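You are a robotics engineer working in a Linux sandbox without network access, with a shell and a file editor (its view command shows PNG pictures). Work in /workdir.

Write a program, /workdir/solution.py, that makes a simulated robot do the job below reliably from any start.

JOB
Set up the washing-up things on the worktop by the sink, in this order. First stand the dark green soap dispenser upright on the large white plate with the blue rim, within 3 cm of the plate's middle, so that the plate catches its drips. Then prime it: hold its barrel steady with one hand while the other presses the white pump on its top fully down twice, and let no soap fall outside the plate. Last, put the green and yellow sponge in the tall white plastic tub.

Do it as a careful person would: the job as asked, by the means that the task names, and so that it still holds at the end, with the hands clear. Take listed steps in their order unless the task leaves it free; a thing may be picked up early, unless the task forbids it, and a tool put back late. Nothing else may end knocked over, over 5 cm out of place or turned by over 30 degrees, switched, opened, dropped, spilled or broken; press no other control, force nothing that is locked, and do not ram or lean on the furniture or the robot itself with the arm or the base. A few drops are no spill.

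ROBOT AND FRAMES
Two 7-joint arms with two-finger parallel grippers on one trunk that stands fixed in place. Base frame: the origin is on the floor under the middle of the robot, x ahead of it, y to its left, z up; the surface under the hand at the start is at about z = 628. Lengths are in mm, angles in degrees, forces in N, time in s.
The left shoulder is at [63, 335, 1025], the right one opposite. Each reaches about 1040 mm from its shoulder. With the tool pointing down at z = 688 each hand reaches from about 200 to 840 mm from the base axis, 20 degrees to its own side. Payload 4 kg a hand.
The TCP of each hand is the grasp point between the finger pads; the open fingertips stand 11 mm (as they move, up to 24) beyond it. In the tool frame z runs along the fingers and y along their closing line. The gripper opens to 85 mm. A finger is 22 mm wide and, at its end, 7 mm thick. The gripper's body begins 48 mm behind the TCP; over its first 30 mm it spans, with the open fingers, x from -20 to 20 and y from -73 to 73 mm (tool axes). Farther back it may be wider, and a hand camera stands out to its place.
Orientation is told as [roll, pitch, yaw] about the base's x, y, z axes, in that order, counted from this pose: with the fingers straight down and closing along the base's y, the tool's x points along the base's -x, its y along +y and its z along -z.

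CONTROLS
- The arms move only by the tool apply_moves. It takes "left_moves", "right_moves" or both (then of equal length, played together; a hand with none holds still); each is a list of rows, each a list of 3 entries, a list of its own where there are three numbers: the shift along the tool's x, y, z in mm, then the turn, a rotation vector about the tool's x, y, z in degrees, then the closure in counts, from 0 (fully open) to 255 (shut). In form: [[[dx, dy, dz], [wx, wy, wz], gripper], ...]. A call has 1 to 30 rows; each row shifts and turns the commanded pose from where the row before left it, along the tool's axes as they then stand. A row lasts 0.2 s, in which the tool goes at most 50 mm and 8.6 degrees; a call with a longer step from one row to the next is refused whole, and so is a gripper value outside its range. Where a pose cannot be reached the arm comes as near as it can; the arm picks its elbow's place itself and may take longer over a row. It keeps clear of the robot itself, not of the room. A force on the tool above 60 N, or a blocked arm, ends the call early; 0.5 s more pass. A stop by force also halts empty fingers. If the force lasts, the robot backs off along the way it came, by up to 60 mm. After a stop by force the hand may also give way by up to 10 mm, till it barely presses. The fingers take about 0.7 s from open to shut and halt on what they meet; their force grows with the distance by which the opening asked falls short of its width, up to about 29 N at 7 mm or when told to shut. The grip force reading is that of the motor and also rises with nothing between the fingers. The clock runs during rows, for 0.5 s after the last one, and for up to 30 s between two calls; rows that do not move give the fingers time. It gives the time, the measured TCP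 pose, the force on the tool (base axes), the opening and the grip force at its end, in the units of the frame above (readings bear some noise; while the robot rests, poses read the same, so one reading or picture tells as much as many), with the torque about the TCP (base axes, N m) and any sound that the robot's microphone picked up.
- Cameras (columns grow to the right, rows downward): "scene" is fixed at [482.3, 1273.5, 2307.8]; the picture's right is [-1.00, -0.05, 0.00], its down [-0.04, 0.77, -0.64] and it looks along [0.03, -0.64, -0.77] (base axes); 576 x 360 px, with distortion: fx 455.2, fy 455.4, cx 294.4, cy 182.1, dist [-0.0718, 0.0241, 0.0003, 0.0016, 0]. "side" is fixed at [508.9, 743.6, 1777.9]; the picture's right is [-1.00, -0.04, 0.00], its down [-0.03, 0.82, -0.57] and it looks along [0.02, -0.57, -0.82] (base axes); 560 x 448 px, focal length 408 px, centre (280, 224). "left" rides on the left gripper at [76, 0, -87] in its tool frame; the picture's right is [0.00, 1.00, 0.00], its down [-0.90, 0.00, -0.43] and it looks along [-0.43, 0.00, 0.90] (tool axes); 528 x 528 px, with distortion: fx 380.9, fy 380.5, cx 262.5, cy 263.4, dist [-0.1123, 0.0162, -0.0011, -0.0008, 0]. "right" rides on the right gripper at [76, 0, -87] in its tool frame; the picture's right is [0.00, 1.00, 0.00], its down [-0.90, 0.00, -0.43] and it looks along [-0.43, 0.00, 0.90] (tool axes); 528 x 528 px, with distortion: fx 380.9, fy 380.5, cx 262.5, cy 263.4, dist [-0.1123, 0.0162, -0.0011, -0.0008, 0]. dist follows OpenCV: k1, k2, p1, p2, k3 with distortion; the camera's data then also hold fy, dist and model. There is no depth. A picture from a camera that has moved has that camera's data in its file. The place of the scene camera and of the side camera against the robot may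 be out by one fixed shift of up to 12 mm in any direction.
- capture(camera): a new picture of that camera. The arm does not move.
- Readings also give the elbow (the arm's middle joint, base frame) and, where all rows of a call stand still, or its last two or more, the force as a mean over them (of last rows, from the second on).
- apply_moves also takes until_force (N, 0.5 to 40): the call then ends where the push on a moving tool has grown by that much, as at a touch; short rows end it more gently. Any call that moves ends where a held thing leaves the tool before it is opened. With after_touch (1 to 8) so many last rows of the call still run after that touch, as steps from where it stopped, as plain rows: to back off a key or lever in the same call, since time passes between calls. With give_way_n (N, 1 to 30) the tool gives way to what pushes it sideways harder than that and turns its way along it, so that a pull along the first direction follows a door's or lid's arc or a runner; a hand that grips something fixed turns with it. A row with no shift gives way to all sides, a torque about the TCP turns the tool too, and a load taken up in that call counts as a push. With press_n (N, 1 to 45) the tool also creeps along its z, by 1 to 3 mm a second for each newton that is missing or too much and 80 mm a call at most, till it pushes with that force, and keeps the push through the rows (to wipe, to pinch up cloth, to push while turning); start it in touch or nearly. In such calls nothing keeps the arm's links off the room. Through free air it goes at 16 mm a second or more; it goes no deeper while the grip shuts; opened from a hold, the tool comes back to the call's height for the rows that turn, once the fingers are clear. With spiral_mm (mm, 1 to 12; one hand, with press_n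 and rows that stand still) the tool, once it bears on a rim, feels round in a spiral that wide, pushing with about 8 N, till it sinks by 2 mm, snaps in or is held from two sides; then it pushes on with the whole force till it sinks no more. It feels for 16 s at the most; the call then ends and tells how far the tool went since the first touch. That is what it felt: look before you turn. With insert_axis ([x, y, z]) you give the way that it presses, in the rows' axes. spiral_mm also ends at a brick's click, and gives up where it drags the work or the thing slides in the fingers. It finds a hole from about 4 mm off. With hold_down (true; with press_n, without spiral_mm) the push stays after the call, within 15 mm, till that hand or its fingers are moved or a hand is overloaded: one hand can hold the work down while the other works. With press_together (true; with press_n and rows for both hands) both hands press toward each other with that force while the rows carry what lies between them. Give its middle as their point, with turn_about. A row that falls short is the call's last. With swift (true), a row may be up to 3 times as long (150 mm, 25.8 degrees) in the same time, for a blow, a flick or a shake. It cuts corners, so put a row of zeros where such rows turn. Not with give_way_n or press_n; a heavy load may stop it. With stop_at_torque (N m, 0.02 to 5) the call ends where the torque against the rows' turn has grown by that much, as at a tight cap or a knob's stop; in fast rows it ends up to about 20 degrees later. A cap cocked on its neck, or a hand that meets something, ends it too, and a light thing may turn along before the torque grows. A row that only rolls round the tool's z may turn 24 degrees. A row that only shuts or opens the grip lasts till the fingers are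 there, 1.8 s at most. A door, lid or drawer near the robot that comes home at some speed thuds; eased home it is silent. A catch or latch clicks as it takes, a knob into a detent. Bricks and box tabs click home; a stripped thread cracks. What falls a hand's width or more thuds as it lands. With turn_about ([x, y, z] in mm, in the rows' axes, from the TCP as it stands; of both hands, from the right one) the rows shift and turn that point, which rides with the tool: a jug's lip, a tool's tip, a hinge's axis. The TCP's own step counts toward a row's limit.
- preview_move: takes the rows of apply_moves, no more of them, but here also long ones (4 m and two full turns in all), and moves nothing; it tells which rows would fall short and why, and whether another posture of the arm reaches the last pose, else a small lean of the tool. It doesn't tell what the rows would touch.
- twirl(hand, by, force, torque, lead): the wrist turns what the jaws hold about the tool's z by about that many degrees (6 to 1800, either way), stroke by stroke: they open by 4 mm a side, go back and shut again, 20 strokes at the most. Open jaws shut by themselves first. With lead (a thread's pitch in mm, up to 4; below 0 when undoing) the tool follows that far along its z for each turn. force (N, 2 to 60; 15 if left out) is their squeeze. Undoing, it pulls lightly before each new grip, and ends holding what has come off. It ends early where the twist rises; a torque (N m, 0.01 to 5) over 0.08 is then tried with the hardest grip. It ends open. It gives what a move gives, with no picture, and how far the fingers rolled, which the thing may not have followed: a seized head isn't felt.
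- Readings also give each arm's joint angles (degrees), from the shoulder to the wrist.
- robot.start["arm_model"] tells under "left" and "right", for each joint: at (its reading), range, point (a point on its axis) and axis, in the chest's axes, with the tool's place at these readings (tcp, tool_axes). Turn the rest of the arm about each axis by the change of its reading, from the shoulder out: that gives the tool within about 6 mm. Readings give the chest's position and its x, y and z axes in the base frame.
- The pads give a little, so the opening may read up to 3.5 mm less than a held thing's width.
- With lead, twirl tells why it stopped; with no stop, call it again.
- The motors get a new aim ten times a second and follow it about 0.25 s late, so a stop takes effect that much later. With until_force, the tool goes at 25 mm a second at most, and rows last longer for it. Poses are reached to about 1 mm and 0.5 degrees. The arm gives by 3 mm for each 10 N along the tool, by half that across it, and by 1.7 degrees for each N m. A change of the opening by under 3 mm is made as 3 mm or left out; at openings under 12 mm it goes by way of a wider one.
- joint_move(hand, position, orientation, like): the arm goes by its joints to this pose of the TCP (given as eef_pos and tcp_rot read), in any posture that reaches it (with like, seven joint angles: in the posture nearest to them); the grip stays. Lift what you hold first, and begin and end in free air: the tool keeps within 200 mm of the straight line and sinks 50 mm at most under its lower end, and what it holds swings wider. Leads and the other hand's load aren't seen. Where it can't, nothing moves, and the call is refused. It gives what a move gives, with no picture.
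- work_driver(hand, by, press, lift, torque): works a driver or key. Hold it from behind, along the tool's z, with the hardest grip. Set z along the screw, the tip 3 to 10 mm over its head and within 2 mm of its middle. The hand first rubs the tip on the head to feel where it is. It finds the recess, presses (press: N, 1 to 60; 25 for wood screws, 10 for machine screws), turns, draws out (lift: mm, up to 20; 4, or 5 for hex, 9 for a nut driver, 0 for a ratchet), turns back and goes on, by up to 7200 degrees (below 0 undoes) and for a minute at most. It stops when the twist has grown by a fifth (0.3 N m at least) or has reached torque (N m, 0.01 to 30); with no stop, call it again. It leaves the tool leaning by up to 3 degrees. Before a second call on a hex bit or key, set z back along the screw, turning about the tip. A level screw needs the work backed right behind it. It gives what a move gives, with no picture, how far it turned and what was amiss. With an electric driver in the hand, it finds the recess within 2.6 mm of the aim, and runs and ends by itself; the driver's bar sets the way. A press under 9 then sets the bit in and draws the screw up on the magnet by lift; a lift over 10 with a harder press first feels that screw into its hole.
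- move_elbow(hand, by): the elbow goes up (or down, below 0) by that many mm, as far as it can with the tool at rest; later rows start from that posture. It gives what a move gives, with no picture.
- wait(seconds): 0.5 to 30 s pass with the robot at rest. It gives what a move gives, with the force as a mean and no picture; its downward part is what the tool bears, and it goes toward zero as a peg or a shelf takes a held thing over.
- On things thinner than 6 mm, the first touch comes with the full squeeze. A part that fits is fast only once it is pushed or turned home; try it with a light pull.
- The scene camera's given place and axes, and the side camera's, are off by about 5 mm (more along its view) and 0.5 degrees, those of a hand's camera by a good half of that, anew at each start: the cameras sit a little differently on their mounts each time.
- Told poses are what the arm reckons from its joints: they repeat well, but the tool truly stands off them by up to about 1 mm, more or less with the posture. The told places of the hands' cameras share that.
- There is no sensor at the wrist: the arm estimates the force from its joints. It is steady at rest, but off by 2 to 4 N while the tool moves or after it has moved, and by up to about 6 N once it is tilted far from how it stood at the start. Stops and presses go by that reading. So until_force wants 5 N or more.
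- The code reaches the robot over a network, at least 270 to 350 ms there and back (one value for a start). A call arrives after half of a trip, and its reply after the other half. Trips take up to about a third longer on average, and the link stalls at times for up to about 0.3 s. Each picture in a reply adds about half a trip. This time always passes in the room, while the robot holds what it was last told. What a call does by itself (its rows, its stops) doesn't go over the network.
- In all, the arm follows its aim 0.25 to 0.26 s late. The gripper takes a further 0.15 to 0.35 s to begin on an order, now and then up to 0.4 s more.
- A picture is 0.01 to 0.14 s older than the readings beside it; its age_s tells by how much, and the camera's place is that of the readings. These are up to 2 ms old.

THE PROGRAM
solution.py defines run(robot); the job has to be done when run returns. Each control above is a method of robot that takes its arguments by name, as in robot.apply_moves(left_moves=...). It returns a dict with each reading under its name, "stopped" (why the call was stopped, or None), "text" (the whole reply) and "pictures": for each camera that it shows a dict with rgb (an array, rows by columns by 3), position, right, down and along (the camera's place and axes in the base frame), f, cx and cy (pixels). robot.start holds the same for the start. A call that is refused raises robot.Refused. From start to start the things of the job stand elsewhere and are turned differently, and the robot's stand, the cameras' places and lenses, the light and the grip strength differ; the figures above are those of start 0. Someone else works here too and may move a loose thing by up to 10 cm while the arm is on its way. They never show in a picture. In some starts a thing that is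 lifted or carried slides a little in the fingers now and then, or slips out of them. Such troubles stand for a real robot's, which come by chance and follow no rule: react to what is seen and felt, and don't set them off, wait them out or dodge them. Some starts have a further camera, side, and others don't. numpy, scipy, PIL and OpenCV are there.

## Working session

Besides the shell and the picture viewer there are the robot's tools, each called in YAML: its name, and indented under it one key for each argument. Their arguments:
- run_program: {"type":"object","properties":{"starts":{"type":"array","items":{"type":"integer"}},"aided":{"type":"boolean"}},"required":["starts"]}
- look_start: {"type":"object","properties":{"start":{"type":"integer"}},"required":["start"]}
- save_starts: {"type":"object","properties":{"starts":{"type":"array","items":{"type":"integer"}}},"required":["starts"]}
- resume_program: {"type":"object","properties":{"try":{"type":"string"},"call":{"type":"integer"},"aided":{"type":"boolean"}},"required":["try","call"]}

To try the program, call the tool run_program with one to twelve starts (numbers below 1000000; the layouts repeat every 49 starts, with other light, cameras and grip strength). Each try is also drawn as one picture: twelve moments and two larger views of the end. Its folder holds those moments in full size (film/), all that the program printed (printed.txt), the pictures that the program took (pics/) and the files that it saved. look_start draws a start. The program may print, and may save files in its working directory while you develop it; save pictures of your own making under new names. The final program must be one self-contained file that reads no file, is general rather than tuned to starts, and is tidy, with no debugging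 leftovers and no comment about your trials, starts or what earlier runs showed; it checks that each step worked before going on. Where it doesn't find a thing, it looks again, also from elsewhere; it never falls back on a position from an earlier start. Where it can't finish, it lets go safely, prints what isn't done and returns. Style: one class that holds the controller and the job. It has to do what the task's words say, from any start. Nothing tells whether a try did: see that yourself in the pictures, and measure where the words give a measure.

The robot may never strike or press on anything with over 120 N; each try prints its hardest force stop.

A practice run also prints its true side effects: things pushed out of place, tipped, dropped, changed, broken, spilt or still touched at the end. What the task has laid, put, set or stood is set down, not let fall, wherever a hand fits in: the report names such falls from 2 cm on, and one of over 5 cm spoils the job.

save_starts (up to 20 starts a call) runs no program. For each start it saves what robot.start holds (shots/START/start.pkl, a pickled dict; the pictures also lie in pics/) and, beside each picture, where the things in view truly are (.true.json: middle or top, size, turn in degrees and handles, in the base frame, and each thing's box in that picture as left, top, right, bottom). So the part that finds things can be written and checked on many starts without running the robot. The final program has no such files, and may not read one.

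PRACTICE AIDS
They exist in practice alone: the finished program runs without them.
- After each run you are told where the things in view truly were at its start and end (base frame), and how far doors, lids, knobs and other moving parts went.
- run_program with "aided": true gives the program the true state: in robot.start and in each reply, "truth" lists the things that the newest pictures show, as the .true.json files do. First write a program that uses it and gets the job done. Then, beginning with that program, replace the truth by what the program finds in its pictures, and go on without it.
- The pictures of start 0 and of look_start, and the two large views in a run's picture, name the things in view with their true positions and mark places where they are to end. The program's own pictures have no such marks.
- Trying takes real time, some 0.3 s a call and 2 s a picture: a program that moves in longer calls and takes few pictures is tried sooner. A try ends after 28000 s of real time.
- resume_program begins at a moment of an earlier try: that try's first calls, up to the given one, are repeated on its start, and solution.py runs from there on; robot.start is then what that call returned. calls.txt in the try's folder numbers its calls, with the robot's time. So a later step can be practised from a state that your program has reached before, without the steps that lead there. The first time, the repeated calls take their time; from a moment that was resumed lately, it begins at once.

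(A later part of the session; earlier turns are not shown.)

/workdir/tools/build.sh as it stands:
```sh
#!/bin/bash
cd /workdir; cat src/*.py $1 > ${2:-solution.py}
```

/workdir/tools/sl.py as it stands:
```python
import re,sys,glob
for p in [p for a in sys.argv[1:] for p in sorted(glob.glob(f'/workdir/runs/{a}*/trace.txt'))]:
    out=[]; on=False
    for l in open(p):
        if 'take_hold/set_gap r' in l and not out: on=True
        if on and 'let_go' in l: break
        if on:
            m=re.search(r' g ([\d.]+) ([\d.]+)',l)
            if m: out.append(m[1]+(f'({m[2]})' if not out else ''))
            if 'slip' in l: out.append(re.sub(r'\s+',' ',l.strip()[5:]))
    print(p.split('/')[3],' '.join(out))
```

```bash
cd /workdir; cat src/45_find.py tools/end.py; python tools/sl.py 025 | cut -c1-250
```

```text
    # ------------------------------------------------------------------ finding things

    def find_corner(self, views):
        """Notes where the wood ends: at the worktop's front edge and at the sink's left side."""
        def edge(places, others, order):
            points = np.stack(np.broadcast_arrays(places[:, None], others, WORKTOP), -1)[..., order]
            beside = 4 * np.eye(3)[order[0]]
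            wood = [sum(self.sample(view, "wood", points + side * beside) for view in views) for side in (-1, 1)]
            step = ndimage.gaussian_filter1d((np.clip(wood[1], -1, 1) - np.clip(wood[0], -1, 1)).mean(1), 3)
            return places[step.argmax()], step.max() > 0.8

        front, clear = edge(np.arange(100.0, 500), np.arange(-300.0, 500, 10), [0, 1, 2])
        side, also = edge(np.arange(-500.0, 350), front + np.arange(70.0, 450, 10), [1, 0, 2])
        if clear and also:
            self.corner = np.array([front, side])
            self.bags = list(np.add(BAGS, (front, side, 0, WORKTOP, WORKTOP)))
        return clear and also

    def ground(self, x, y):
        """The point of the worktop, the sink's ledge or the plate at which a thing would stand."""
        if "plate" in self.things and np.linalg.norm(self.things["plate"]["place"][:2] - (x, y)) < PLATE_RADIUS - 30:
            return np.array([x, y, WORKTOP + PLATE_FLOOR])
        return np.array([x, y, WORKTOP + LEDGE * np.clip((self.corner[1] - y + 30) / 20, 0, 1)])

    def parts(self, name, thing):
        """A thing's convex parts, each as points and a colour.

        The glass's middle, and the barrel's edges and lower part, take on the colour of what is around them.
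        """
        if name in VESSELS:
            parts = [(self.turned(VESSELS[name][0]), VESSELS[name][1])]
            parts += [(self.turned([(18, 12), (29, 112)]), None)] * (name == "glass")
        elif name == "sponge":
            parts = [(self.choices(*[(-0.5, 0.5)] * 3).T * SPONGE, "sponge")]
        else:
            tube = self.turned([(NOZZLE_RADIUS, 10), (NOZZLE_RADIUS, NOZZLE_LENGTH)])[::3, ::-1] + [0, 0, NOZZLE_HEIGHT]
            parts = [(self.turned(BARREL), None if thing["axes"][2, 2] > 0.7 else "bottle"),
                     (self.turned([(34, 55), (34, 85), (12, 110)]), "bottle"), (self.turned(COLLAR), "bottle"),
                     (self.turned(STEM), "white"), (self.turned(HEAD), "white"), (tube, "white")]
        return [(thing["place"] + points @ thing.get("axes", np.eye(3)).T, colour) for points, colour in parts]

    def find(self, name, views):
        """Looks for a thing in the views and notes where it is. Tells whether it was found."""
        if name in VESSELS:
            thing = self.find_vessel(name, views)
        else:
            thing = self.find_sponge(views) if name == "sponge" else self.find_dispenser(views)
        if thing:
            self.things[name] = thing
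        return bool(thing)

    def find_vessel(self, name, views):
        def thing(x, y):
            return {"place": np.array([x, y, WORKTOP + LEDGE * (name == "bowl")])}

        outline, colour = VESSELS[name]
        views = self.blank(views, {"plate", "dispenser", "sponge", *["tub"] * (name == "glass")} - {name})
        if name == "glass":
            views = [self.masked(view, self.over_wood(view)) for view in views]
        region = self.corner + np.array(LEDGE_AREA if name == "bowl" else WORK_AREA)
        seeds = self.seeds(views, colour, region, WORKTOP + outline[-1][1] / 3, outline[-1][0])
        score, best = self.fit(views, lambda x, y: self.parts(name, thing(x, y)), seeds, (10, 10))
        return score > (0.36 if name == "glass" else 0.55) and thing(*best)

    def standing(self, x, y, nozzle=0.0):
        """A standing dispenser: its foot, and its axes along the nozzle, across and upward."""
        return {"place": self.ground(x, y), "axes": Rotation.from_euler("z", nozzle, degrees=True).as_matrix()}

    def find_on_plate(self, view):
        """The dispenser from above: a dark barrel on the white plate, crossed by the white pump."""
        def model(*guess):
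            return [(points, "background" if colour == "white" else "dark")
                    for points, colour in self.parts("dispenser", self.standing(*guess))]

        middle = self.things["plate"]["place"][:2]
        seeds = self.seeds([view], "dark", (middle - 45, middle + 45), WORKTOP + 80, 40)
        best = self.fit([view], lambda x, y: model(x, y)[:-1], seeds, (6, 6))[1]
        if best is None:
            return None
        score, best = self.fit([view], model, [(*best, nozzle) for nozzle in range(-180, 180, 6)], (2, 2, 6))
        return score > 0.5 and self.standing(*best)

    def lying(self, x, y, heading, roll=0.0, pitch=0.0, rise=0.0):
        """A dispenser on its side, from the middle of its barrel and the heading of its pump."""
        axes = Rotation.from_euler("zyz", (roll, 90 - pitch, heading), degrees=True).as_matrix()
        return {"place": self.ground(x, y) + (0, 0, BARREL[1][0] + rise) - 50 * axes[:, 2], "axes": axes}

    def fit_dispenser(self, views, posed, seeds, steps):
        """The dispenser's best match in one kind of pose: first without its nozzle, then with it."""
        def model(*guess):
            return self.parts("dispenser", posed(*guess))

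        score, best = self.fit(views, lambda *guess: model(*guess)[:-1], seeds, 4 * np.array(steps))
        if score < 0.2:
            return score, None
        return self.fit(views, model, [(*best, nozzle) for nozzle in range(-180, 180, 6)], (*steps, 6))

    def find_dispenser(self, views):
        """The dispenser, standing or, once it has been handled, perhaps fallen over."""
        region = self.corner + np.array([(WORK_AREA[0][0], LEDGE_AREA[0][1]), WORK_AREA[1]])
        seeds = self.seeds(views, "bottle", region, WORKTOP + 85, 36)
        score, best = self.fit_dispenser(views, self.standing, seeds, (2, 2))
        if self.fetched and score < 0.62:
            spots = self.seeds(views, "bottle", region, WORKTOP + 45, 45)[:40]
            seeds = [(*spot, heading) for spot in spots for heading in range(0, 360, 30)]
            if self.fallen():
                foot, axis = self.things["dispenser"]["place"], self.things["dispenser"]["axes"][:, 2]
                seeds.append((*(foot + 50 * axis)[:2], np.degrees(np.arctan2(*axis[1::-1]))))
            fallen, pose = self.fit_dispenser(views, self.lying, seeds, (2, 2, 4))
            if fallen > max(score, 0.38):
                if np.linalg.norm(self.things["plate"]["place"][:2] - pose[:2]) < PLATE_RADIUS + 30:
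                    pose = self.fit(views, lambda *guess: self.parts("dispenser", self.lying(*guess)),
                                    [(*pose, 0, 0)], (4, 4, 3, 6, 6, 8))[1]
                return pose is not None and self.lying(*pose)
        return score > 0.47 and self.standing(*best)

    def find_sponge(self, views):
        """The sponge, resting on any of its sides: its middle, and its axes along its length, width and thickness."""
        def thing(x, y, heading):
            axes = np.insert(self.level(np.array([heading, heading + 90.0])), upward, (0, 0, 1), 0).T
            return {"place": self.ground(x, y) + (0, 0, SPONGE[upward] / 2), "axes": axes}

        views, found, to_beat = self.blank(views, ["dispenser"]), None, 0.55
        for upward in (2, 1, 0):
            spots = self.seeds(views, "sponge", self.corner + np.array(WORK_AREA), WORKTOP + SPONGE[upward] / 2, 20)
            seeds = [(*spot, heading) for spot in spots for heading in (0, 45, 90, 135)]
            score, best = self.fit(views, lambda *guess: self.parts("sponge", thing(*guess)), seeds, (8, 8, 12))
            if score > to_beat:
                found, to_beat = thing(*best), score
        return found

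    def find_clutter(self, views):
        """Covers whatever else lies low on the worktop with posts."""
        x, y = self.choices(*(np.arange(low, high, 5.0) for low, high in zip(*(self.corner + np.array(WORK_AREA)))))
        points = np.stack([x, y, np.full(len(x), WORKTOP + 18)], -1)
        wood = np.array([self.sample(view, "wood", points) for view in self.blank(views, self.things)])
        taken = (wood.min(0) < -0.5) & (wood.max(0) < 0.5) & (y > self.corner[1] + 15) & (x > self.corner[0] + 15)
        taken = ndimage.binary_opening(taken.reshape(len(set(x)), -1), np.ones((3, 3))).ravel()
        points, self.clutter = points[taken, :2], []
        while len(points) and len(self.clutter) < 30:
            near = np.linalg.norm(points[:, None] - points, axis=-1) < 24
            group = near[near.sum(1).argmax()]
            middle = points[group].mean(0)
            radius = np.linalg.norm(points[group] - middle, axis=1).max() + 4
            self.clutter.append((*middle, radius, WORKTOP, WORKTOP + 40))
            points = points[~group]


def run(robot):
    WashingUp(robot).run()
025_start299 72.4(42.6) 72.4 [-0.2 -0.4 -0.5] 0.76 hang 73.9 True 71.9 [-5.4 1. -0.6] 0.79 hang 79.6 True 71.9 71.9 71.9 71.9 71.9 71.5 [-8.5 2.7 0.6] 0.81 hang 82.5 True 71.5 85.1 [-7.8 5.9 1.6] 0.77 hang 83.0 True 71.5 71.5 71.5
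025_start325 72.9(20.3) 72.9 [ 1.4 -2.3 3.7] 0.74 hang 73.2 True 72.9 72.9 72.9 72.9 72.9 [ 2.1 -0.3 2.2] 0.76 hang 72.0 True 72.9 72.9 72.9
025_start331 71.8(40.6) 71.8 [0.8 1.5 2.8] 0.71 hang 74.9 True 71.8 71.8 71.4 [-4.3 2.7 4.2] 0.73 hang 80.1 True 71.4 71.4 71.4 [-5.1 4. 4.4] 0.68 hang 81.9 True 71.4 85.1 71.4 85.1 71.4 71.4 71.4
025_start340 72.4(35.3) 72.4 [-0.1 2.3 -0.6] 0.85 hang 73.8 True 72.4 71.6 [-6.8 4.9 0.9] 0.77 hang 81.7 True 71.6 71.6 71.6 71.6 71.6 [-5.3 9.2 3.4] 0.72 hang 81.6 True 71.6 71.6 71.6
025_start348 72.4(21.8) 72.4 [ 1.4 -0. 0.9] 0.82 hang 72.2 True 72.4 72.4 72.4 72.4 72.4 72.4 72.4 [2.9 0.2 4.2] 0.77 hang 72.5 True 72.4 72.4 72.4
025_start389 72.3(32.9) 72.3 [ 1.3 3.5 -0.6] 0.84 hang 73.8 True 72.3 72.3 72.3 72.3 72.3 71.9 [-3.3 3.4 2.7] 0.71 hang 79.6 True 71.9 71.9 [-4.4 10.7 4.9] 0.74 hang 83.2 False 71.9 71.9 71.6
025_start397 72.3(38.6) 72.3 [-0.6 -5.5 -0.7] 0.83 hang 74.1 True 72.3 72.3 72.3 72.3 72.3 72.3 [-0.7 -3.5 -0.1] 0.83 hang 74.5 True 72.3 72.3 72.3
025_start438 72.4(32.0) 72.4 [ 0.4 -2.3 -0.3] 0.86 hang 72.6 True 72.4 72.4 72.1 [-3.2 -0.1 3.3] 0.74 hang 78.2 True 72.1 72.1 72.1 72.1 [-2.9 1.4 4.1] 0.75 hang 78.1 True 72.1 72.1 72.1
```

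View /workdir/runs/025_start340/film.png

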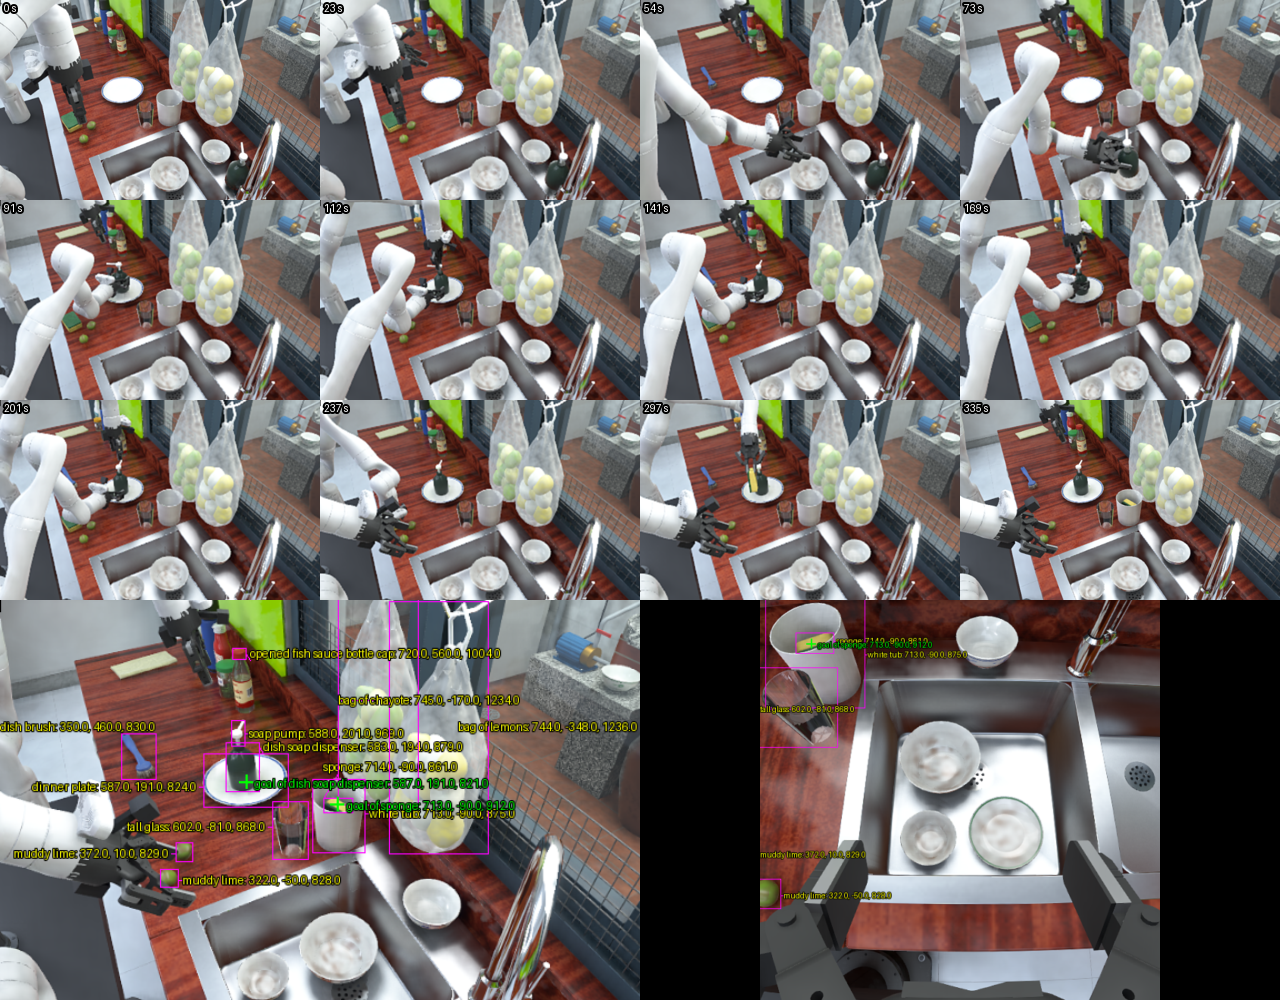

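```bash
cd /workdir; tools/build.sh tools/end.py; python -m pyflakes solution.py 2>&1 | head; python -c "import ast;ast.parse(open('solution.py').read())"; grep -nE "open\(|pickle|truth|imwrite|\.save|start [0-9]|trial" solution.py; awk 'length>120' solution.py | wc -l; wc -l solution.py; md5sum solution.py; tail -8 solution.py; cp solution.py out/final_v1.py
```

```text
python3.13: No module named pyflakes
0
1499 solution.py
1aa9e49dce4c2505efe0f6e275117273  solution.py
        steps = {"the dispenser is not on the plate": self.on_plate, "the dispenser is not primed": self.strokes == 2,
                 "the sponge is not in the tub": self.stowed}
        undone = [words for words, done in steps.items() if not done] or ["the last check failed"]
        print(f"Not finished: {'; '.join(undone)}.")


def run(robot):
    WashingUp(robot).run()
```

run_program:
  starts: [1000,1001,1002,1003,1004,1005,1006,1007,1008,1009,1010,1011]

```text
start 1000: the program ran to its end; ended at 267 s after 129 calls; force stops 0; side effects: none; picture: runs/026_start1000/film.png
truly, at the start (base frame, mm): dish soap dispenser middle [756.0, -167.0, 875.0], turned 89.0 degrees; dinner plate middle [540.0, 331.0, 824.0], turned 179.0 degrees; soap pump middle [765.0, -167.0, 965.0], slid to -0.0 (shut 0.0, open 14.0); sponge middle [492.0, 156.0, 826.0]; white tub middle [747.0, 298.0, 875.0], turned 88.0 degrees; muddy lime middle [370.0, 129.0, 828.0], turned -90.0 degrees; sink tap spout middle [692.0, -562.0, 1154.0], turned to 0.0 degrees (shut 0.0, open 60.0); muddy lime middle [420.0, 189.0, 829.0], turned -90.0 degrees
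truly, at the end (base frame, mm): dish soap dispenser middle [537.0, 333.0, 879.0], turned 105.0 degrees; dinner plate middle [540.0, 331.0, 824.0], turned 179.0 degrees; soap pump middle [546.0, 336.0, 969.0], slid to -0.0 (shut 0.0, open 14.0); sponge middle [748.0, 299.0, 861.0]; white tub middle [747.0, 298.0, 875.0], turned 88.0 degrees; muddy lime middle [420.0, 189.0, 829.0], turned -90.0 degrees; dish brush middle [350.0, 510.0, 830.0], turned -85.0 degrees; opened fish sauce bottle cap middle [720.0, 610.0, 1004.0], turned -90.0 degrees; muddy lime middle [370.0, 129.0, 828.0], turned -90.0 degrees; tall glass middle [650.0, 98.0, 868.0], turned -90.0 degrees; bag of lemons middle [744.0, -298.0, 1236.0], turned -90.0 degrees; sink tap spout middle [692.0, -562.0, 1154.0], turned to 0.0 degrees (shut 0.0, open 60.0); opened fish sauce bottle middle [720.0, 610.0, 910.0], turned -90.0 degrees
truly, parts that move: soap pump slides from 0 (shut) to 14 (open) mm: -0 at the start, -0 to 14 on the way, -0 at the end; sink tap spout turns from 0 (shut) to 60 (open) degrees: 0 at the start, 0 to 0 on the way, 0 at the end; sink tap lever turns from 0 (shut) to 40 (open) degrees: -0 at the start, -0 to -0 on the way, -0 at the end
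Stroke 1: the pump went down by 13.8 mm, to its stop.
Stroke 2: the pump went down by 13.7 mm, to its stop.
Done: the primed dispenser stands 4 mm from the plate's middle, and the sponge is in the tub.

start 1001: the program ran to its end; ended at 308 s after 146 calls; force stops 0; side effects: none; picture: runs/026_start1001/film.png
truly, at the start (base frame, mm): dish soap dispenser middle [832.0, -96.0, 875.0], turned 151.0 degrees; dinner plate middle [755.0, 411.0, 824.0], turned 160.0 degrees; soap pump middle [837.0, -88.0, 965.0], slid to -0.0 (shut 0.0, open 14.0); sponge middle [486.0, 372.0, 826.0]; white tub middle [805.0, 181.0, 875.0], turned -90.0 degrees; muddy lime middle [420.0, 201.0, 828.0], turned -90.0 degrees; muddy lime middle [470.0, 261.0, 829.0], turned -90.0 degrees; sink tap spout middle [742.0, -512.0, 1154.0], turned to 0.0 degrees (shut 0.0, open 60.0); dish brush middle [400.0, 560.0, 830.0], turned -85.0 degrees; tall glass middle [700.0, 170.0, 868.0], turned -90.0 degrees
truly, at the end (base frame, mm): dish soap dispenser middle [755.0, 407.0, 879.0], turned -170.0 degrees; dinner plate middle [755.0, 411.0, 824.0], turned 160.0 degrees; soap pump middle [753.0, 416.0, 969.0], slid to -0.0 (shut 0.0, open 14.0); sponge middle [814.0, 178.0, 861.0]; white tub middle [805.0, 181.0, 875.0], turned -90.0 degrees; opened fish sauce bottle cap middle [770.0, 660.0, 1004.0], turned -90.0 degrees; opened fish sauce bottle middle [770.0, 660.0, 910.0], turned -90.0 degrees; tall glass middle [700.0, 170.0, 868.0], turned -90.0 degrees; muddy lime middle [470.0, 261.0, 829.0], turned -90.0 degrees; mung bean jar lid middle [760.0, 780.0, 915.0], turned -90.0 degrees; sink tap spout middle [742.0, -512.0, 1154.0], turned to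 0.0 degrees (shut 0.0, open 60.0)
truly, parts that move: soap pump slides from 0 (shut) to 14 (open) mm: -0 at the start, -0 to 14 on the way, -0 at the end; sink tap spout turns from 0 (shut) to 60 (open) degrees: 0 at the start, 0 to 0 on the way, 0 at the end; sink tap lever turns from 0 (shut) to 40 (open) degrees: -0 at the start, -0 to -0 on the way, -0 at the end; top window-side drawer slides from 0 (shut) to 360 (open) mm: -0 at the start, -0 to -0 on the way, -0 at the end
Setback: the right hand did not get through (stopped in row 1 (right hand): the arm was blocked; the commanded pose is now the measured one).
Stroke 1: the pump went down by 14.8 mm, to its stop.
Stroke 2: the pump went down by 14.5 mm, to its stop.
Done: the primed dispenser stands 2 mm from the plate's middle, and the sponge is in the tub.

start 1002: the program ran to its end; ended at 270 s after 130 calls; force stops 0; side effects: none; picture: runs/026_start1002/film.png
truly, at the start (base frame, mm): dish soap dispenser middle [839.0, -173.0, 875.0], turned 86.0 degrees; dinner plate middle [656.0, 404.0, 824.0], turned -175.0 degrees; soap pump middle [848.0, -174.0, 965.0], slid to -0.0 (shut 0.0, open 14.0); sponge middle [480.0, 369.0, 826.0]; white tub middle [703.0, -4.0, 875.0], turned -14.0 degrees; muddy lime middle [420.0, 191.0, 828.0], turned -90.0 degrees; muddy lime middle [470.0, 251.0, 829.0], turned -90.0 degrees; tall glass middle [700.0, 160.0, 868.0], turned -90.0 degrees; dish brush middle [400.0, 510.0, 830.0], turned -85.0 degrees; sink tap spout middle [742.0, -562.0, 1154.0], turned to 0.0 degrees (shut 0.0, open 60.0)
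truly, at the end (base frame, mm): dish soap dispenser middle [650.0, 405.0, 879.0], turned 128.0 degrees; dinner plate middle [656.0, 404.0, 824.0], turned -175.0 degrees; soap pump middle [658.0, 411.0, 969.0], slid to -0.0 (shut 0.0, open 14.0); sponge middle [713.0, -5.0, 861.0]; white tub middle [703.0, -4.0, 875.0], turned -14.0 degrees; opened fish sauce bottle cap middle [770.0, 610.0, 1004.0], turned -90.0 degrees; opened fish sauce bottle middle [770.0, 610.0, 910.0], turned -90.0 degrees; muddy lime middle [470.0, 251.0, 829.0], turned -90.0 degrees; dish brush middle [400.0, 510.0, 830.0], turned -85.0 degrees; tall glass middle [700.0, 160.0, 868.0], turned -90.0 degrees; muddy lime middle [420.0, 191.0, 828.0], turned -90.0 degrees; mung bean jar lid middle [760.0, 730.0, 915.0], turned -90.0 degrees
truly, parts that move: soap pump slides from 0 (shut) to 14 (open) mm: -0 at the start, -0 to 14 on the way, -0 at the end; sink tap spout turns from 0 (shut) to 60 (open) degrees: 0 at the start, 0 to 0 on the way, 0 at the end; sink tap lever turns from 0 (shut) to 40 (open) degrees: -0 at the start, -0 to -0 on the way, -0 at the end; tomato ketchup bottle flip lid turns from 0 (shut) to 150 (open) degrees: -0 at the start, -0 to -0 on the way, -0 at the end
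Stroke 1: the pump went down by 14.7 mm, to its stop.
Stroke 2: the pump went down by 14.6 mm, to its stop.
Done: the primed dispenser stands 5 mm from the plate's middle, and the sponge is in the tub.

start 1003: the program ran to its end; ended at 335 s after 153 calls; force stops 0; side effects: none; picture: runs/026_start1003/film.png
truly, at the start (base frame, mm): dish soap dispenser middle [753.0, -91.0, 875.0], turned -105.0 degrees; dinner plate middle [530.0, 487.0, 824.0], turned 9.0 degrees; soap pump middle [744.0, -89.0, 965.0], slid to -0.0 (shut 0.0, open 14.0); sponge middle [288.0, 176.0, 826.0]; white tub middle [751.0, 361.0, 875.0], turned -127.0 degrees; bag of chayote middle [745.0, -70.0, 1234.0], turned -90.0 degrees; bag of lemons middle [744.0, -248.0, 1236.0], turned -90.0 degrees; muddy lime middle [370.0, 211.0, 828.0], turned -90.0 degrees; muddy lime middle [420.0, 271.0, 829.0], turned -90.0 degrees; tall glass middle [650.0, 180.0, 868.0], turned -90.0 degrees
truly, at the end (base frame, mm): dish soap dispenser middle [528.0, 485.0, 879.0], turned 164.0 degrees; dinner plate middle [530.0, 487.0, 824.0], turned 9.0 degrees; soap pump middle [530.0, 494.0, 969.0], slid to -0.0 (shut 0.0, open 14.0); sponge middle [749.0, 360.0, 861.0]; white tub middle [751.0, 361.0, 875.0], turned -127.0 degrees; opened fish sauce bottle cap middle [720.0, 660.0, 1004.0], turned -90.0 degrees; dish brush middle [350.0, 560.0, 830.0], turned -85.0 degrees; muddy lime middle [420.0, 271.0, 829.0], turned -90.0 degrees; opened fish sauce bottle middle [720.0, 660.0, 910.0], turned -90.0 degrees; sink tap spout middle [692.0, -512.0, 1154.0], turned to 0.0 degrees (shut 0.0, open 60.0); bag of lemons middle [744.0, -248.0, 1236.0], turned -90.0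 degrees; muddy lime middle [370.0, 211.0, 828.0], turned -90.0 degrees; tall glass middle [650.0, 180.0, 868.0], turned -90.0 degrees; mung bean jar lid middle [710.0, 780.0, 915.0], turned -90.0 degrees
truly, parts that move: soap pump slides from 0 (shut) to 14 (open) mm: -0 at the start, -0 to 14 on the way, -0 at the end; sink tap spout turns from 0 (shut) to 60 (open) degrees: 0 at the start, 0 to 0 on the way, 0 at the end; sink tap lever turns from 0 (shut) to 40 (open) degrees: -0 at the start, -0 to -0 on the way, -0 at the end; top window-side drawer slides from 0 (shut) to 360 (open) mm: -0 at the start, -0 to -0 on the way, -0 at the end; tomato ketchup bottle flip lid turns from 0 (shut) to 150 (open) degrees: -0 at the start, -0 to -0 on the way, -0 at the end
Stroke 1: the pump went down by 14.6 mm, to its stop.
Stroke 2: the pump went down by 14.5 mm, to its stop.
Done: the primed dispenser stands 2 mm from the plate's middle, and the sponge is in the tub.

start 1004: the program ran to its end; ended at 441 s after 207 calls; force stops 0; side effects: none; picture: runs/026_start1004/film.png
truly, at the start (base frame, mm): dish soap dispenser middle [801.0, -206.0, 875.0], turned 116.0 degrees; dinner plate middle [685.0, 388.0, 824.0], turned -45.0 degrees; soap pump middle [809.0, -202.0, 965.0], slid to -0.0 (shut 0.0, open 14.0); sponge middle [455.0, 273.0, 826.0]; white tub middle [805.0, 69.0, 875.0], turned -90.0 degrees; muddy lime middle [470.0, 149.0, 829.0], turned -90.0 degrees; muddy lime middle [420.0, 89.0, 828.0], turned -90.0 degrees; sink tap spout middle [742.0, -562.0, 1154.0], turned to 0.0 degrees (shut 0.0, open 60.0); dish brush middle [400.0, 510.0, 830.0], turned -85.0 degrees; tall glass middle [700.0, 58.0, 868.0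], turned -90.0 degrees
truly, at the end (base frame, mm): dish soap dispenser middle [685.0, 388.0, 879.0], turned 161.0 degrees; dinner plate middle [685.0, 388.0, 824.0], turned -45.0 degrees; soap pump middle [688.0, 397.0, 969.0], slid to -0.0 (shut 0.0, open 14.0); sponge middle [811.0, 78.0, 861.0]; white tub middle [805.0, 69.0, 875.0], turned -90.0 degrees; tall glass middle [700.0, 58.0, 868.0], turned -90.0 degrees; bag of chayote middle [795.0, -120.0, 1234.0], turned -90.0 degrees; muddy lime middle [420.0, 89.0, 828.0], turned -90.0 degrees; opened fish sauce bottle cap middle [770.0, 610.0, 1004.0], turned -90.0 degrees; muddy lime middle [470.0, 149.0, 829.0], turned -90.0 degrees; bag of lemons middle [794.0, -298.0, 1236.0], turned -90.0 degrees; opened fish sauce bottle middle [770.0, 610.0, 910.0], turned -90.0 degrees; dish brush middle [400.0, 510.0, 830.0], turned -85.0 degrees; rice bowl middle [815.0, -332.0, 842.0], turned -90.0 degrees; rice bowl middle [490.0, -222.0, 656.0], turned -90.0 degrees; noodle bowl middle [660.0, -243.0, 668.0], turned -90.0 degrees
truly, parts that move: soap pump slides from 0 (shut) to 14 (open) mm: -0 at the start, -0 to 14 on the way, -0 at the end; sink tap spout turns from 0 (shut) to 60 (open) degrees: 0 at the start, 0 to 0 on the way, 0 at the end; sink tap lever turns from 0 (shut) to 40 (open) degrees: -0 at the start, -0 to -0 on the way, -0 at the end; top window-side drawer slides from 0 (shut) to 360 (open) mm: -0 at the start, -0 to -0 on the way, -0 at the end
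Stroke 1: the pump went down by 14.0 mm, to its stop.
Stroke 2: the pump went down by 14.4 mm, to its stop.
Setback: no way into the tub.
Setback: no way into the tub.
Setback: no way into the tub.
Done: the primed dispenser stands 1 mm from the plate's middle, and the sponge is in the tub.

start 1005: the program ran to its end; ended at 297 s after 132 calls; force stops 0; side effects: none; picture: runs/026_start1005/film.png
truly, at the start (base frame, mm): dish soap dispenser middle [765.0, -136.0, 875.0], turned 167.0 degrees; dinner plate middle [524.0, 444.0, 824.0], turned -180.0 degrees; soap pump middle [767.0, -127.0, 965.0], slid to -0.0 (shut 0.0, open 14.0); sponge middle [302.0, 281.0, 826.0]; white tub middle [702.0, 28.0, 875.0], turned 169.0 degrees; bag of chayote middle [745.0, -120.0, 1234.0], turned -90.0 degrees; bag of lemons middle [744.0, -298.0, 1236.0], turned -90.0 degrees; muddy lime middle [370.0, 174.0, 828.0], turned -90.0 degrees; muddy lime middle [420.0, 234.0, 829.0], turned -90.0 degrees
truly, at the end (base frame, mm): dish soap dispenser middle [522.0, 445.0, 879.0], turned -159.0 degrees; dinner plate middle [524.0, 444.0, 824.0], turned -180.0 degrees; soap pump middle [519.0, 453.0, 969.0], slid to -0.0 (shut 0.0, open 14.0); sponge middle [704.0, 26.0, 861.0]; white tub middle [702.0, 28.0, 875.0], turned 169.0 degrees; opened fish sauce bottle cap middle [720.0, 610.0, 1004.0], turned -90.0 degrees; dish brush middle [350.0, 510.0, 830.0], turned -85.0 degrees; muddy lime middle [420.0, 234.0, 829.0], turned -90.0 degrees; opened fish sauce bottle middle [720.0, 610.0, 910.0], turned -90.0 degrees; bag of lemons middle [744.0, -298.0, 1236.0], turned -90.0 degrees; muddy lime middle [370.0, 174.0, 828.0], turned -90.0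 degrees; sink tap spout middle [692.0, -562.0, 1154.0], turned to 0.0 degrees (shut 0.0, open 60.0); mung bean jar lid middle [710.0, 730.0, 915.0], turned -90.0 degrees; tall glass middle [650.0, 143.0, 868.0], turned -90.0 degrees
truly, parts that move: soap pump slides from 0 (shut) to 14 (open) mm: -0 at the start, -0 to 14 on the way, -0 at the end; sink tap spout turns from 0 (shut) to 60 (open) degrees: 0 at the start, 0 to 0 on the way, 0 at the end; sink tap lever turns from 0 (shut) to 40 (open) degrees: -0 at the start, -0 to -0 on the way, -0 at the end; top window-side drawer slides from 0 (shut) to 360 (open) mm: -0 at the start, -0 to -0 on the way, -0 at the end
Stroke 1: the pump went down by 14.7 mm, to its stop.
Stroke 2: the pump went down by 14.5 mm, to its stop.
Done: the primed dispenser stands 3 mm from the plate's middle, and the sponge is in the tub.

start 1006: the program ran to its end; ended at 339 s after 160 calls; force stops 0; side effects: none; picture: runs/026_start1006/film.png
truly, at the start (base frame, mm): dish soap dispenser middle [771.0, -149.0, 875.0], turned -114.0 degrees; dinner plate middle [528.0, 401.0, 824.0], turned -80.0 degrees; soap pump middle [762.0, -145.0, 965.0], slid to -0.0 (shut 0.0, open 14.0); sponge middle [291.0, 323.0, 826.0]; white tub middle [675.0, 150.0, 875.0], turned 178.0 degrees; muddy lime middle [382.0, 110.0, 829.0], turned -90.0 degrees; muddy lime middle [332.0, 50.0, 828.0], turned -90.0 degrees; sink tap spout middle [692.0, -512.0, 1154.0], turned to 0.0 degrees (shut 0.0, open 60.0); tall glass middle [612.0, 19.0, 868.0], turned -90.0 degrees
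truly, at the end (base frame, mm): dish soap dispenser middle [525.0, 399.0, 879.0], turned 163.0 degrees; dinner plate middle [528.0, 401.0, 824.0], turned -80.0 degrees; soap pump middle [527.0, 408.0, 969.0], slid to -0.0 (shut 0.0, open 14.0); sponge middle [675.0, 151.0, 861.0]; white tub middle [675.0, 150.0, 875.0], turned 178.0 degrees; dish brush middle [350.0, 560.0, 830.0], turned -85.0 degrees; opened fish sauce bottle cap middle [720.0, 660.0, 1004.0], turned -90.0 degrees; sink tap spout middle [692.0, -512.0, 1154.0], turned to 0.0 degrees (shut 0.0, open 60.0); bag of lemons middle [744.0, -248.0, 1236.0], turned -90.0 degrees; muddy lime middle [382.0, 110.0, 829.0], turned -90.0 degrees; opened fish sauce bottle middle [720.0, 660.0, 910.0], turned -90.0 degrees
truly, parts that move: soap pump slides from 0 (shut) to 14 (open) mm: -0 at the start, -0 to 14 on the way, -0 at the end; sink tap spout turns from 0 (shut) to 60 (open) degrees: 0 at the start, 0 to 0 on the way, 0 at the end; sink tap lever turns from 0 (shut) to 40 (open) degrees: -0 at the start, -0 to -0 on the way, -0 at the end; top window-side drawer slides from 0 (shut) to 360 (open) mm: -0 at the start, -0 to -0 on the way, -0 at the end
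Setback: the dispenser is no longer where it was.
Stroke 1: the pump went down by 14.7 mm, to its stop.
Stroke 2: the pump went down by 14.2 mm, to its stop.
Done: the primed dispenser stands 3 mm from the plate's middle, and the sponge is in the tub.

start 1007: the program ran to its end; ended at 280 s after 131 calls; force stops 0; side effects: none; picture: runs/026_start1007/film.png
truly, at the start (base frame, mm): dish soap dispenser middle [777.0, -257.0, 875.0], turned 119.0 degrees; dinner plate middle [614.0, 284.0, 824.0], turned -133.0 degrees; soap pump middle [785.0, -252.0, 965.0], slid to -0.0 (shut 0.0, open 14.0); sponge middle [522.0, 43.0, 826.0]; white tub middle [755.0, -5.0, 875.0], turned -90.0 degrees; muddy lime middle [420.0, 75.0, 829.0], turned -90.0 degrees; muddy lime middle [370.0, 15.0, 828.0], turned -90.0 degrees; bag of chayote middle [745.0, -170.0, 1234.0], turned -90.0 degrees; bag of lemons middle [744.0, -348.0, 1236.0], turned -90.0 degrees; tall glass middle [650.0, -16.0, 868.0], turned -90.0 degrees; dish brush middle [350.0, 460.0, 830.0], turned -85.0 degrees
truly, at the end (base frame, mm): dish soap dispenser middle [612.0, 289.0, 879.0], turned 163.0 degrees; dinner plate middle [614.0, 284.0, 824.0], turned -133.0 degrees; soap pump middle [615.0, 298.0, 969.0], slid to -0.0 (shut 0.0, open 14.0); sponge middle [758.0, -4.0, 861.0]; white tub middle [755.0, -4.0, 875.0], turned -90.0 degrees; opened fish sauce bottle cap middle [720.0, 560.0, 1004.0], turned -90.0 degrees; opened fish sauce bottle middle [720.0, 560.0, 910.0], turned -90.0 degrees; dish brush middle [350.0, 460.0, 830.0], turned -85.0 degrees; muddy lime middle [420.0, 75.0, 829.0], turned -90.0 degrees; bag of lemons middle [744.0, -348.0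, 1236.0], turned -90.0 degrees; tall glass middle [650.0, -16.0, 868.0], turned -90.0 degrees; bag of chayote middle [745.0, -170.0, 1234.0], turned -90.0 degrees
truly, parts that move: soap pump slides from 0 (shut) to 14 (open) mm: -0 at the start, -0 to 14 on the way, -0 at the end; sink tap spout turns from 0 (shut) to 60 (open) degrees: 0 at the start, 0 to 0 on the way, 0 at the end; sink tap lever turns from 0 (shut) to 40 (open) degrees: -0 at the start, -0 to -0 on the way, -0 at the end; top window-side drawer slides from 0 (shut) to 360 (open) mm: -0 at the start, -0 to -0 on the way, -0 at the end
Stroke 1: the pump went down by 15.4 mm, to its stop.
Stroke 2: the pump went down by 14.7 mm, to its stop.
Done: the primed dispenser stands 5 mm from the plate's middle, and the sponge is in the tub.

start 1008: the program ran to its end; ended at 333 s after 156 calls; force stops 0; side effects: none; picture: runs/026_start1008/film.png
truly, at the start (base frame, mm): dish soap dispenser middle [780.0, -175.0, 875.0], turned 144.0 degrees; dinner plate middle [521.0, 242.0, 824.0], turned 85.0 degrees; soap pump middle [786.0, -168.0, 965.0], slid to -0.0 (shut 0.0, open 14.0); sponge middle [351.0, 115.0, 826.0]; white tub middle [728.0, 182.0, 875.0], turned 68.0 degrees; muddy lime middle [370.0, -29.0, 828.0], turned -90.0 degrees; muddy lime middle [420.0, 31.0, 829.0], turned -90.0 degrees; bag of chayote middle [745.0, -120.0, 1234.0], turned -90.0 degrees; bag of lemons middle [744.0, -298.0, 1236.0], turned -90.0 degrees; tall glass middle [650.0, -60.0, 868.0], turned -90.0 degrees
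truly, at the end (base frame, mm): dish soap dispenser middle [519.0, 243.0, 879.0], turned 180.0 degrees; dinner plate middle [521.0, 242.0, 824.0], turned 85.0 degrees; soap pump middle [519.0, 253.0, 969.0], slid to -0.0 (shut 0.0, open 14.0); sponge middle [729.0, 180.0, 861.0]; white tub middle [728.0, 182.0, 875.0], turned 68.0 degrees; muddy lime middle [420.0, 31.0, 829.0], turned -90.0 degrees; dish brush middle [350.0, 510.0, 830.0], turned -85.0 degrees; bag of lemons middle [744.0, -298.0, 1236.0], turned -90.0 degrees; sink tap spout middle [692.0, -562.0, 1154.0], turned to 0.0 degrees (shut 0.0, open 60.0); muddy lime middle [370.0, -29.0, 828.0], turned -90.0 degrees
truly, parts that move: soap pump slides from 0 (shut) to 14 (open) mm: -0 at the start, -0 to 14 on the way, -0 at the end; sink tap spout turns from 0 (shut) to 60 (open) degrees: 0 at the start, 0 to 0 on the way, 0 at the end; sink tap lever turns from 0 (shut) to 40 (open) degrees: -0 at the start, -0 to -0 on the way, -0 at the end; top window-side drawer slides from 0 (shut) to 360 (open) mm: -0 at the start, -0 to -0 on the way, -0 at the end
Setback: the dispenser is no longer where it was.
Setback: the dispenser is no longer where it was.
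Stroke 1: the pump went down by 14.7 mm, to its stop.
Stroke 2: the pump went down by 14.4 mm, to its stop.
Done: the primed dispenser stands 4 mm from the plate's middle, and the sponge is in the tub.

start 1009: the program ran to its end; ended at 278 s after 138 calls; force stops 0; side effects: none; picture: runs/026_start1009/film.png
truly, at the start (base frame, mm): dish soap dispenser middle [779.0, -92.0, 875.0], turned 73.0 degrees; dinner plate middle [628.0, 401.0, 824.0], turned 129.0 degrees; soap pump middle [788.0, -95.0, 965.0], slid to -0.0 (shut 0.0, open 14.0); sponge middle [538.0, 172.0, 826.0]; white tub middle [755.0, 107.0, 875.0], turned -90.0 degrees; muddy lime middle [420.0, 187.0, 829.0], turned -90.0 degrees; bag of chayote middle [745.0, -70.0, 1234.0], turned -90.0 degrees; muddy lime middle [370.0, 127.0, 828.0], turned -90.0 degrees; bag of lemons middle [744.0, -248.0, 1236.0], turned -90.0 degrees; tall glass middle [650.0, 96.0, 868.0], turned -90.0 degrees; sink tap spout middle [692.0, -512.0, 1154.0], turned to 0.0 degrees (shut 0.0, open 60.0)
truly, at the end (base frame, mm): dish soap dispenser middle [627.0, 402.0, 879.0], turned 102.0 degrees; dinner plate middle [628.0, 401.0, 824.0], turned 129.0 degrees; soap pump middle [636.0, 404.0, 969.0], slid to -0.0 (shut 0.0, open 14.0); sponge middle [754.0, 110.0, 861.0]; white tub middle [755.0, 107.0, 875.0], turned -90.0 degrees; opened fish sauce bottle cap middle [720.0, 660.0, 1004.0], turned -90.0 degrees; opened fish sauce bottle middle [720.0, 660.0, 910.0], turned -90.0 degrees; sink tap spout middle [692.0, -512.0, 1154.0], turned to 0.0 degrees (shut 0.0, open 60.0); muddy lime middle [420.0, 187.0, 829.0], turned -90.0 degrees; dish brush middle [350.0, 560.0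, 830.0], turned -85.0 degrees; tall glass middle [650.0, 96.0, 868.0], turned -90.0 degrees; bag of lemons middle [744.0, -248.0, 1236.0], turned -90.0 degrees
truly, parts that move: soap pump slides from 0 (shut) to 14 (open) mm: -0 at the start, -0 to 14 on the way, -0 at the end; sink tap spout turns from 0 (shut) to 60 (open) degrees: 0 at the start, 0 to 0 on the way, 0 at the end; sink tap lever turns from 0 (shut) to 40 (open) degrees: -0 at the start, -0 to -0 on the way, -0 at the end; top window-side drawer slides from 0 (shut) to 360 (open) mm: -0 at the start, -0 to -0 on the way, -0 at the end
Stroke 1: the pump went down by 14.0 mm, to its stop.
Stroke 2: the pump went down by 13.7 mm, to its stop.
Done: the primed dispenser stands 1 mm from the plate's middle, and the sponge is in the tub.

start 1010: the program ran to its end; ended at 308 s after 138 calls; force stops 0; side effects: none; picture: runs/026_start1010/film.png
truly, at the start (base frame, mm): dish soap dispenser middle [759.0, -196.0, 875.0], turned 40.0 degrees; dinner plate middle [564.0, 333.0, 824.0], turned -1.0 degrees; soap pump middle [765.0, -203.0, 965.0], slid to -0.0 (shut 0.0, open 14.0); sponge middle [331.0, 212.0, 826.0]; white tub middle [755.0, 26.0, 875.0], turned -90.0 degrees; muddy lime middle [420.0, 106.0, 829.0], turned -90.0 degrees; muddy lime middle [370.0, 46.0, 828.0], turned -90.0 degrees; sink tap spout middle [692.0, -612.0, 1154.0], turned to 0.0 degrees (shut 0.0, open 60.0)
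truly, at the end (base frame, mm): dish soap dispenser middle [564.0, 332.0, 879.0], turned 40.0 degrees; dinner plate middle [564.0, 333.0, 824.0], turned -1.0 degrees; soap pump middle [570.0, 325.0, 969.0], slid to -0.0 (shut 0.0, open 14.0); sponge middle [754.0, 26.0, 861.0]; white tub middle [755.0, 26.0, 875.0], turned -90.0 degrees; opened fish sauce bottle cap middle [720.0, 560.0, 1004.0], turned -90.0 degrees; dish brush middle [350.0, 460.0, 830.0], turned -85.0 degrees; opened fish sauce bottle middle [720.0, 560.0, 910.0], turned -90.0 degrees; muddy lime middle [420.0, 106.0, 829.0], turned -90.0 degrees; bag of lemons middle [744.0, -348.0, 1236.0], turned -90.0 degrees; bag of chayote middle [745.0, -170.0, 1234.0], turned -90.0 degrees
truly, parts that move: soap pump slides from 0 (shut) to 14 (open) mm: -0 at the start, -0 to 14 on the way, -0 at the end; sink tap spout turns from 0 (shut) to 60 (open) degrees: 0 at the start, 0 to 0 on the way, 0 at the end; sink tap lever turns from 0 (shut) to 40 (open) degrees: -0 at the start, -0 to -0 on the way, -0 at the end; top window-side drawer slides from 0 (shut) to 360 (open) mm: -0 at the start, -0 to -0 on the way, -0 at the end
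Stroke 1: the pump went down by 14.0 mm, to its stop.
Stroke 2: the pump went down by 13.5 mm, to its stop.
Done: the primed dispenser stands 3 mm from the plate's middle, and the sponge is in the tub.

start 1011: the program ran to its end; ended at 332 s after 152 calls; force stops 0; side effects: none; picture: runs/026_start1011/film.png
truly, at the start (base frame, mm): dish soap dispenser middle [819.0, -215.0, 875.0], turned -70.0 degrees; dinner plate middle [613.0, 265.0, 824.0], turned -86.0 degrees; soap pump middle [810.0, -218.0, 965.0], slid to -0.0 (shut 0.0, open 14.0); sponge middle [394.0, 167.0, 826.0]; white tub middle [810.0, -44.0, 875.0], turned -90.0 degrees; muddy lime middle [470.0, 27.0, 829.0], turned -90.0 degrees; muddy lime middle [420.0, -33.0, 828.0], turned -90.0 degrees; bag of lemons middle [794.0, -298.0, 1236.0], turned -90.0 degrees; bag of chayote middle [795.0, -120.0, 1234.0], turned -90.0 degrees; tall glass middle [700.0, -64.0, 868.0], turned -90.0 degrees
truly, at the end (base frame, mm): dish soap dispenser middle [615.0, 267.0, 879.0], turned 109.0 degrees; dinner plate middle [613.0, 265.0, 824.0], turned -86.0 degrees; soap pump middle [624.0, 270.0, 969.0], slid to -0.0 (shut 0.0, open 14.0); sponge middle [814.0, -49.0, 861.0]; white tub middle [810.0, -44.0, 875.0], turned -90.0 degrees; tall glass middle [700.0, -64.0, 868.0], turned -90.0 degrees; bag of chayote middle [797.0, -119.0, 1234.0], turned -94.0 degrees; bag of lemons middle [794.0, -300.0, 1236.0], turned -90.0 degrees; muddy lime middle [420.0, -33.0, 828.0], turned -90.0 degrees; rice bowl middle [815.0, -332.0, 842.0], turned -90.0 degrees; muddy lime middle [470.0, 27.0, 829.0], turned -90.0 degrees; noodle bowl middle [660.0, -243.0, 668.0],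 turned -90.0 degrees; dish brush middle [400.0, 510.0, 830.0], turned -85.0 degrees; opened fish sauce bottle cap middle [770.0, 610.0, 1004.0], turned -90.0 degrees; small plate middle [510.0, -380.0, 639.0], turned -90.0 degrees
truly, parts that move: soap pump slides from 0 (shut) to 14 (open) mm: -0 at the start, -0 to 14 on the way, -0 at the end; sink tap spout turns from 0 (shut) to 60 (open) degrees: 0 at the start, 0 to 0 on the way, 0 at the end; sink tap lever turns from 0 (shut) to 40 (open) degrees: -0 at the start, -0 to -0 on the way, -0 at the end; top window-side drawer slides from 0 (shut) to 360 (open) mm: -0 at the start, -0 to -0 on the way, -0 at the end
Stroke 1: the pump went down by 13.6 mm, to its stop.
Stroke 2: the pump went down by 14.5 mm, to its stop.
Done: the primed dispenser stands 3 mm from the plate's middle, and the sponge is in the tub.
```

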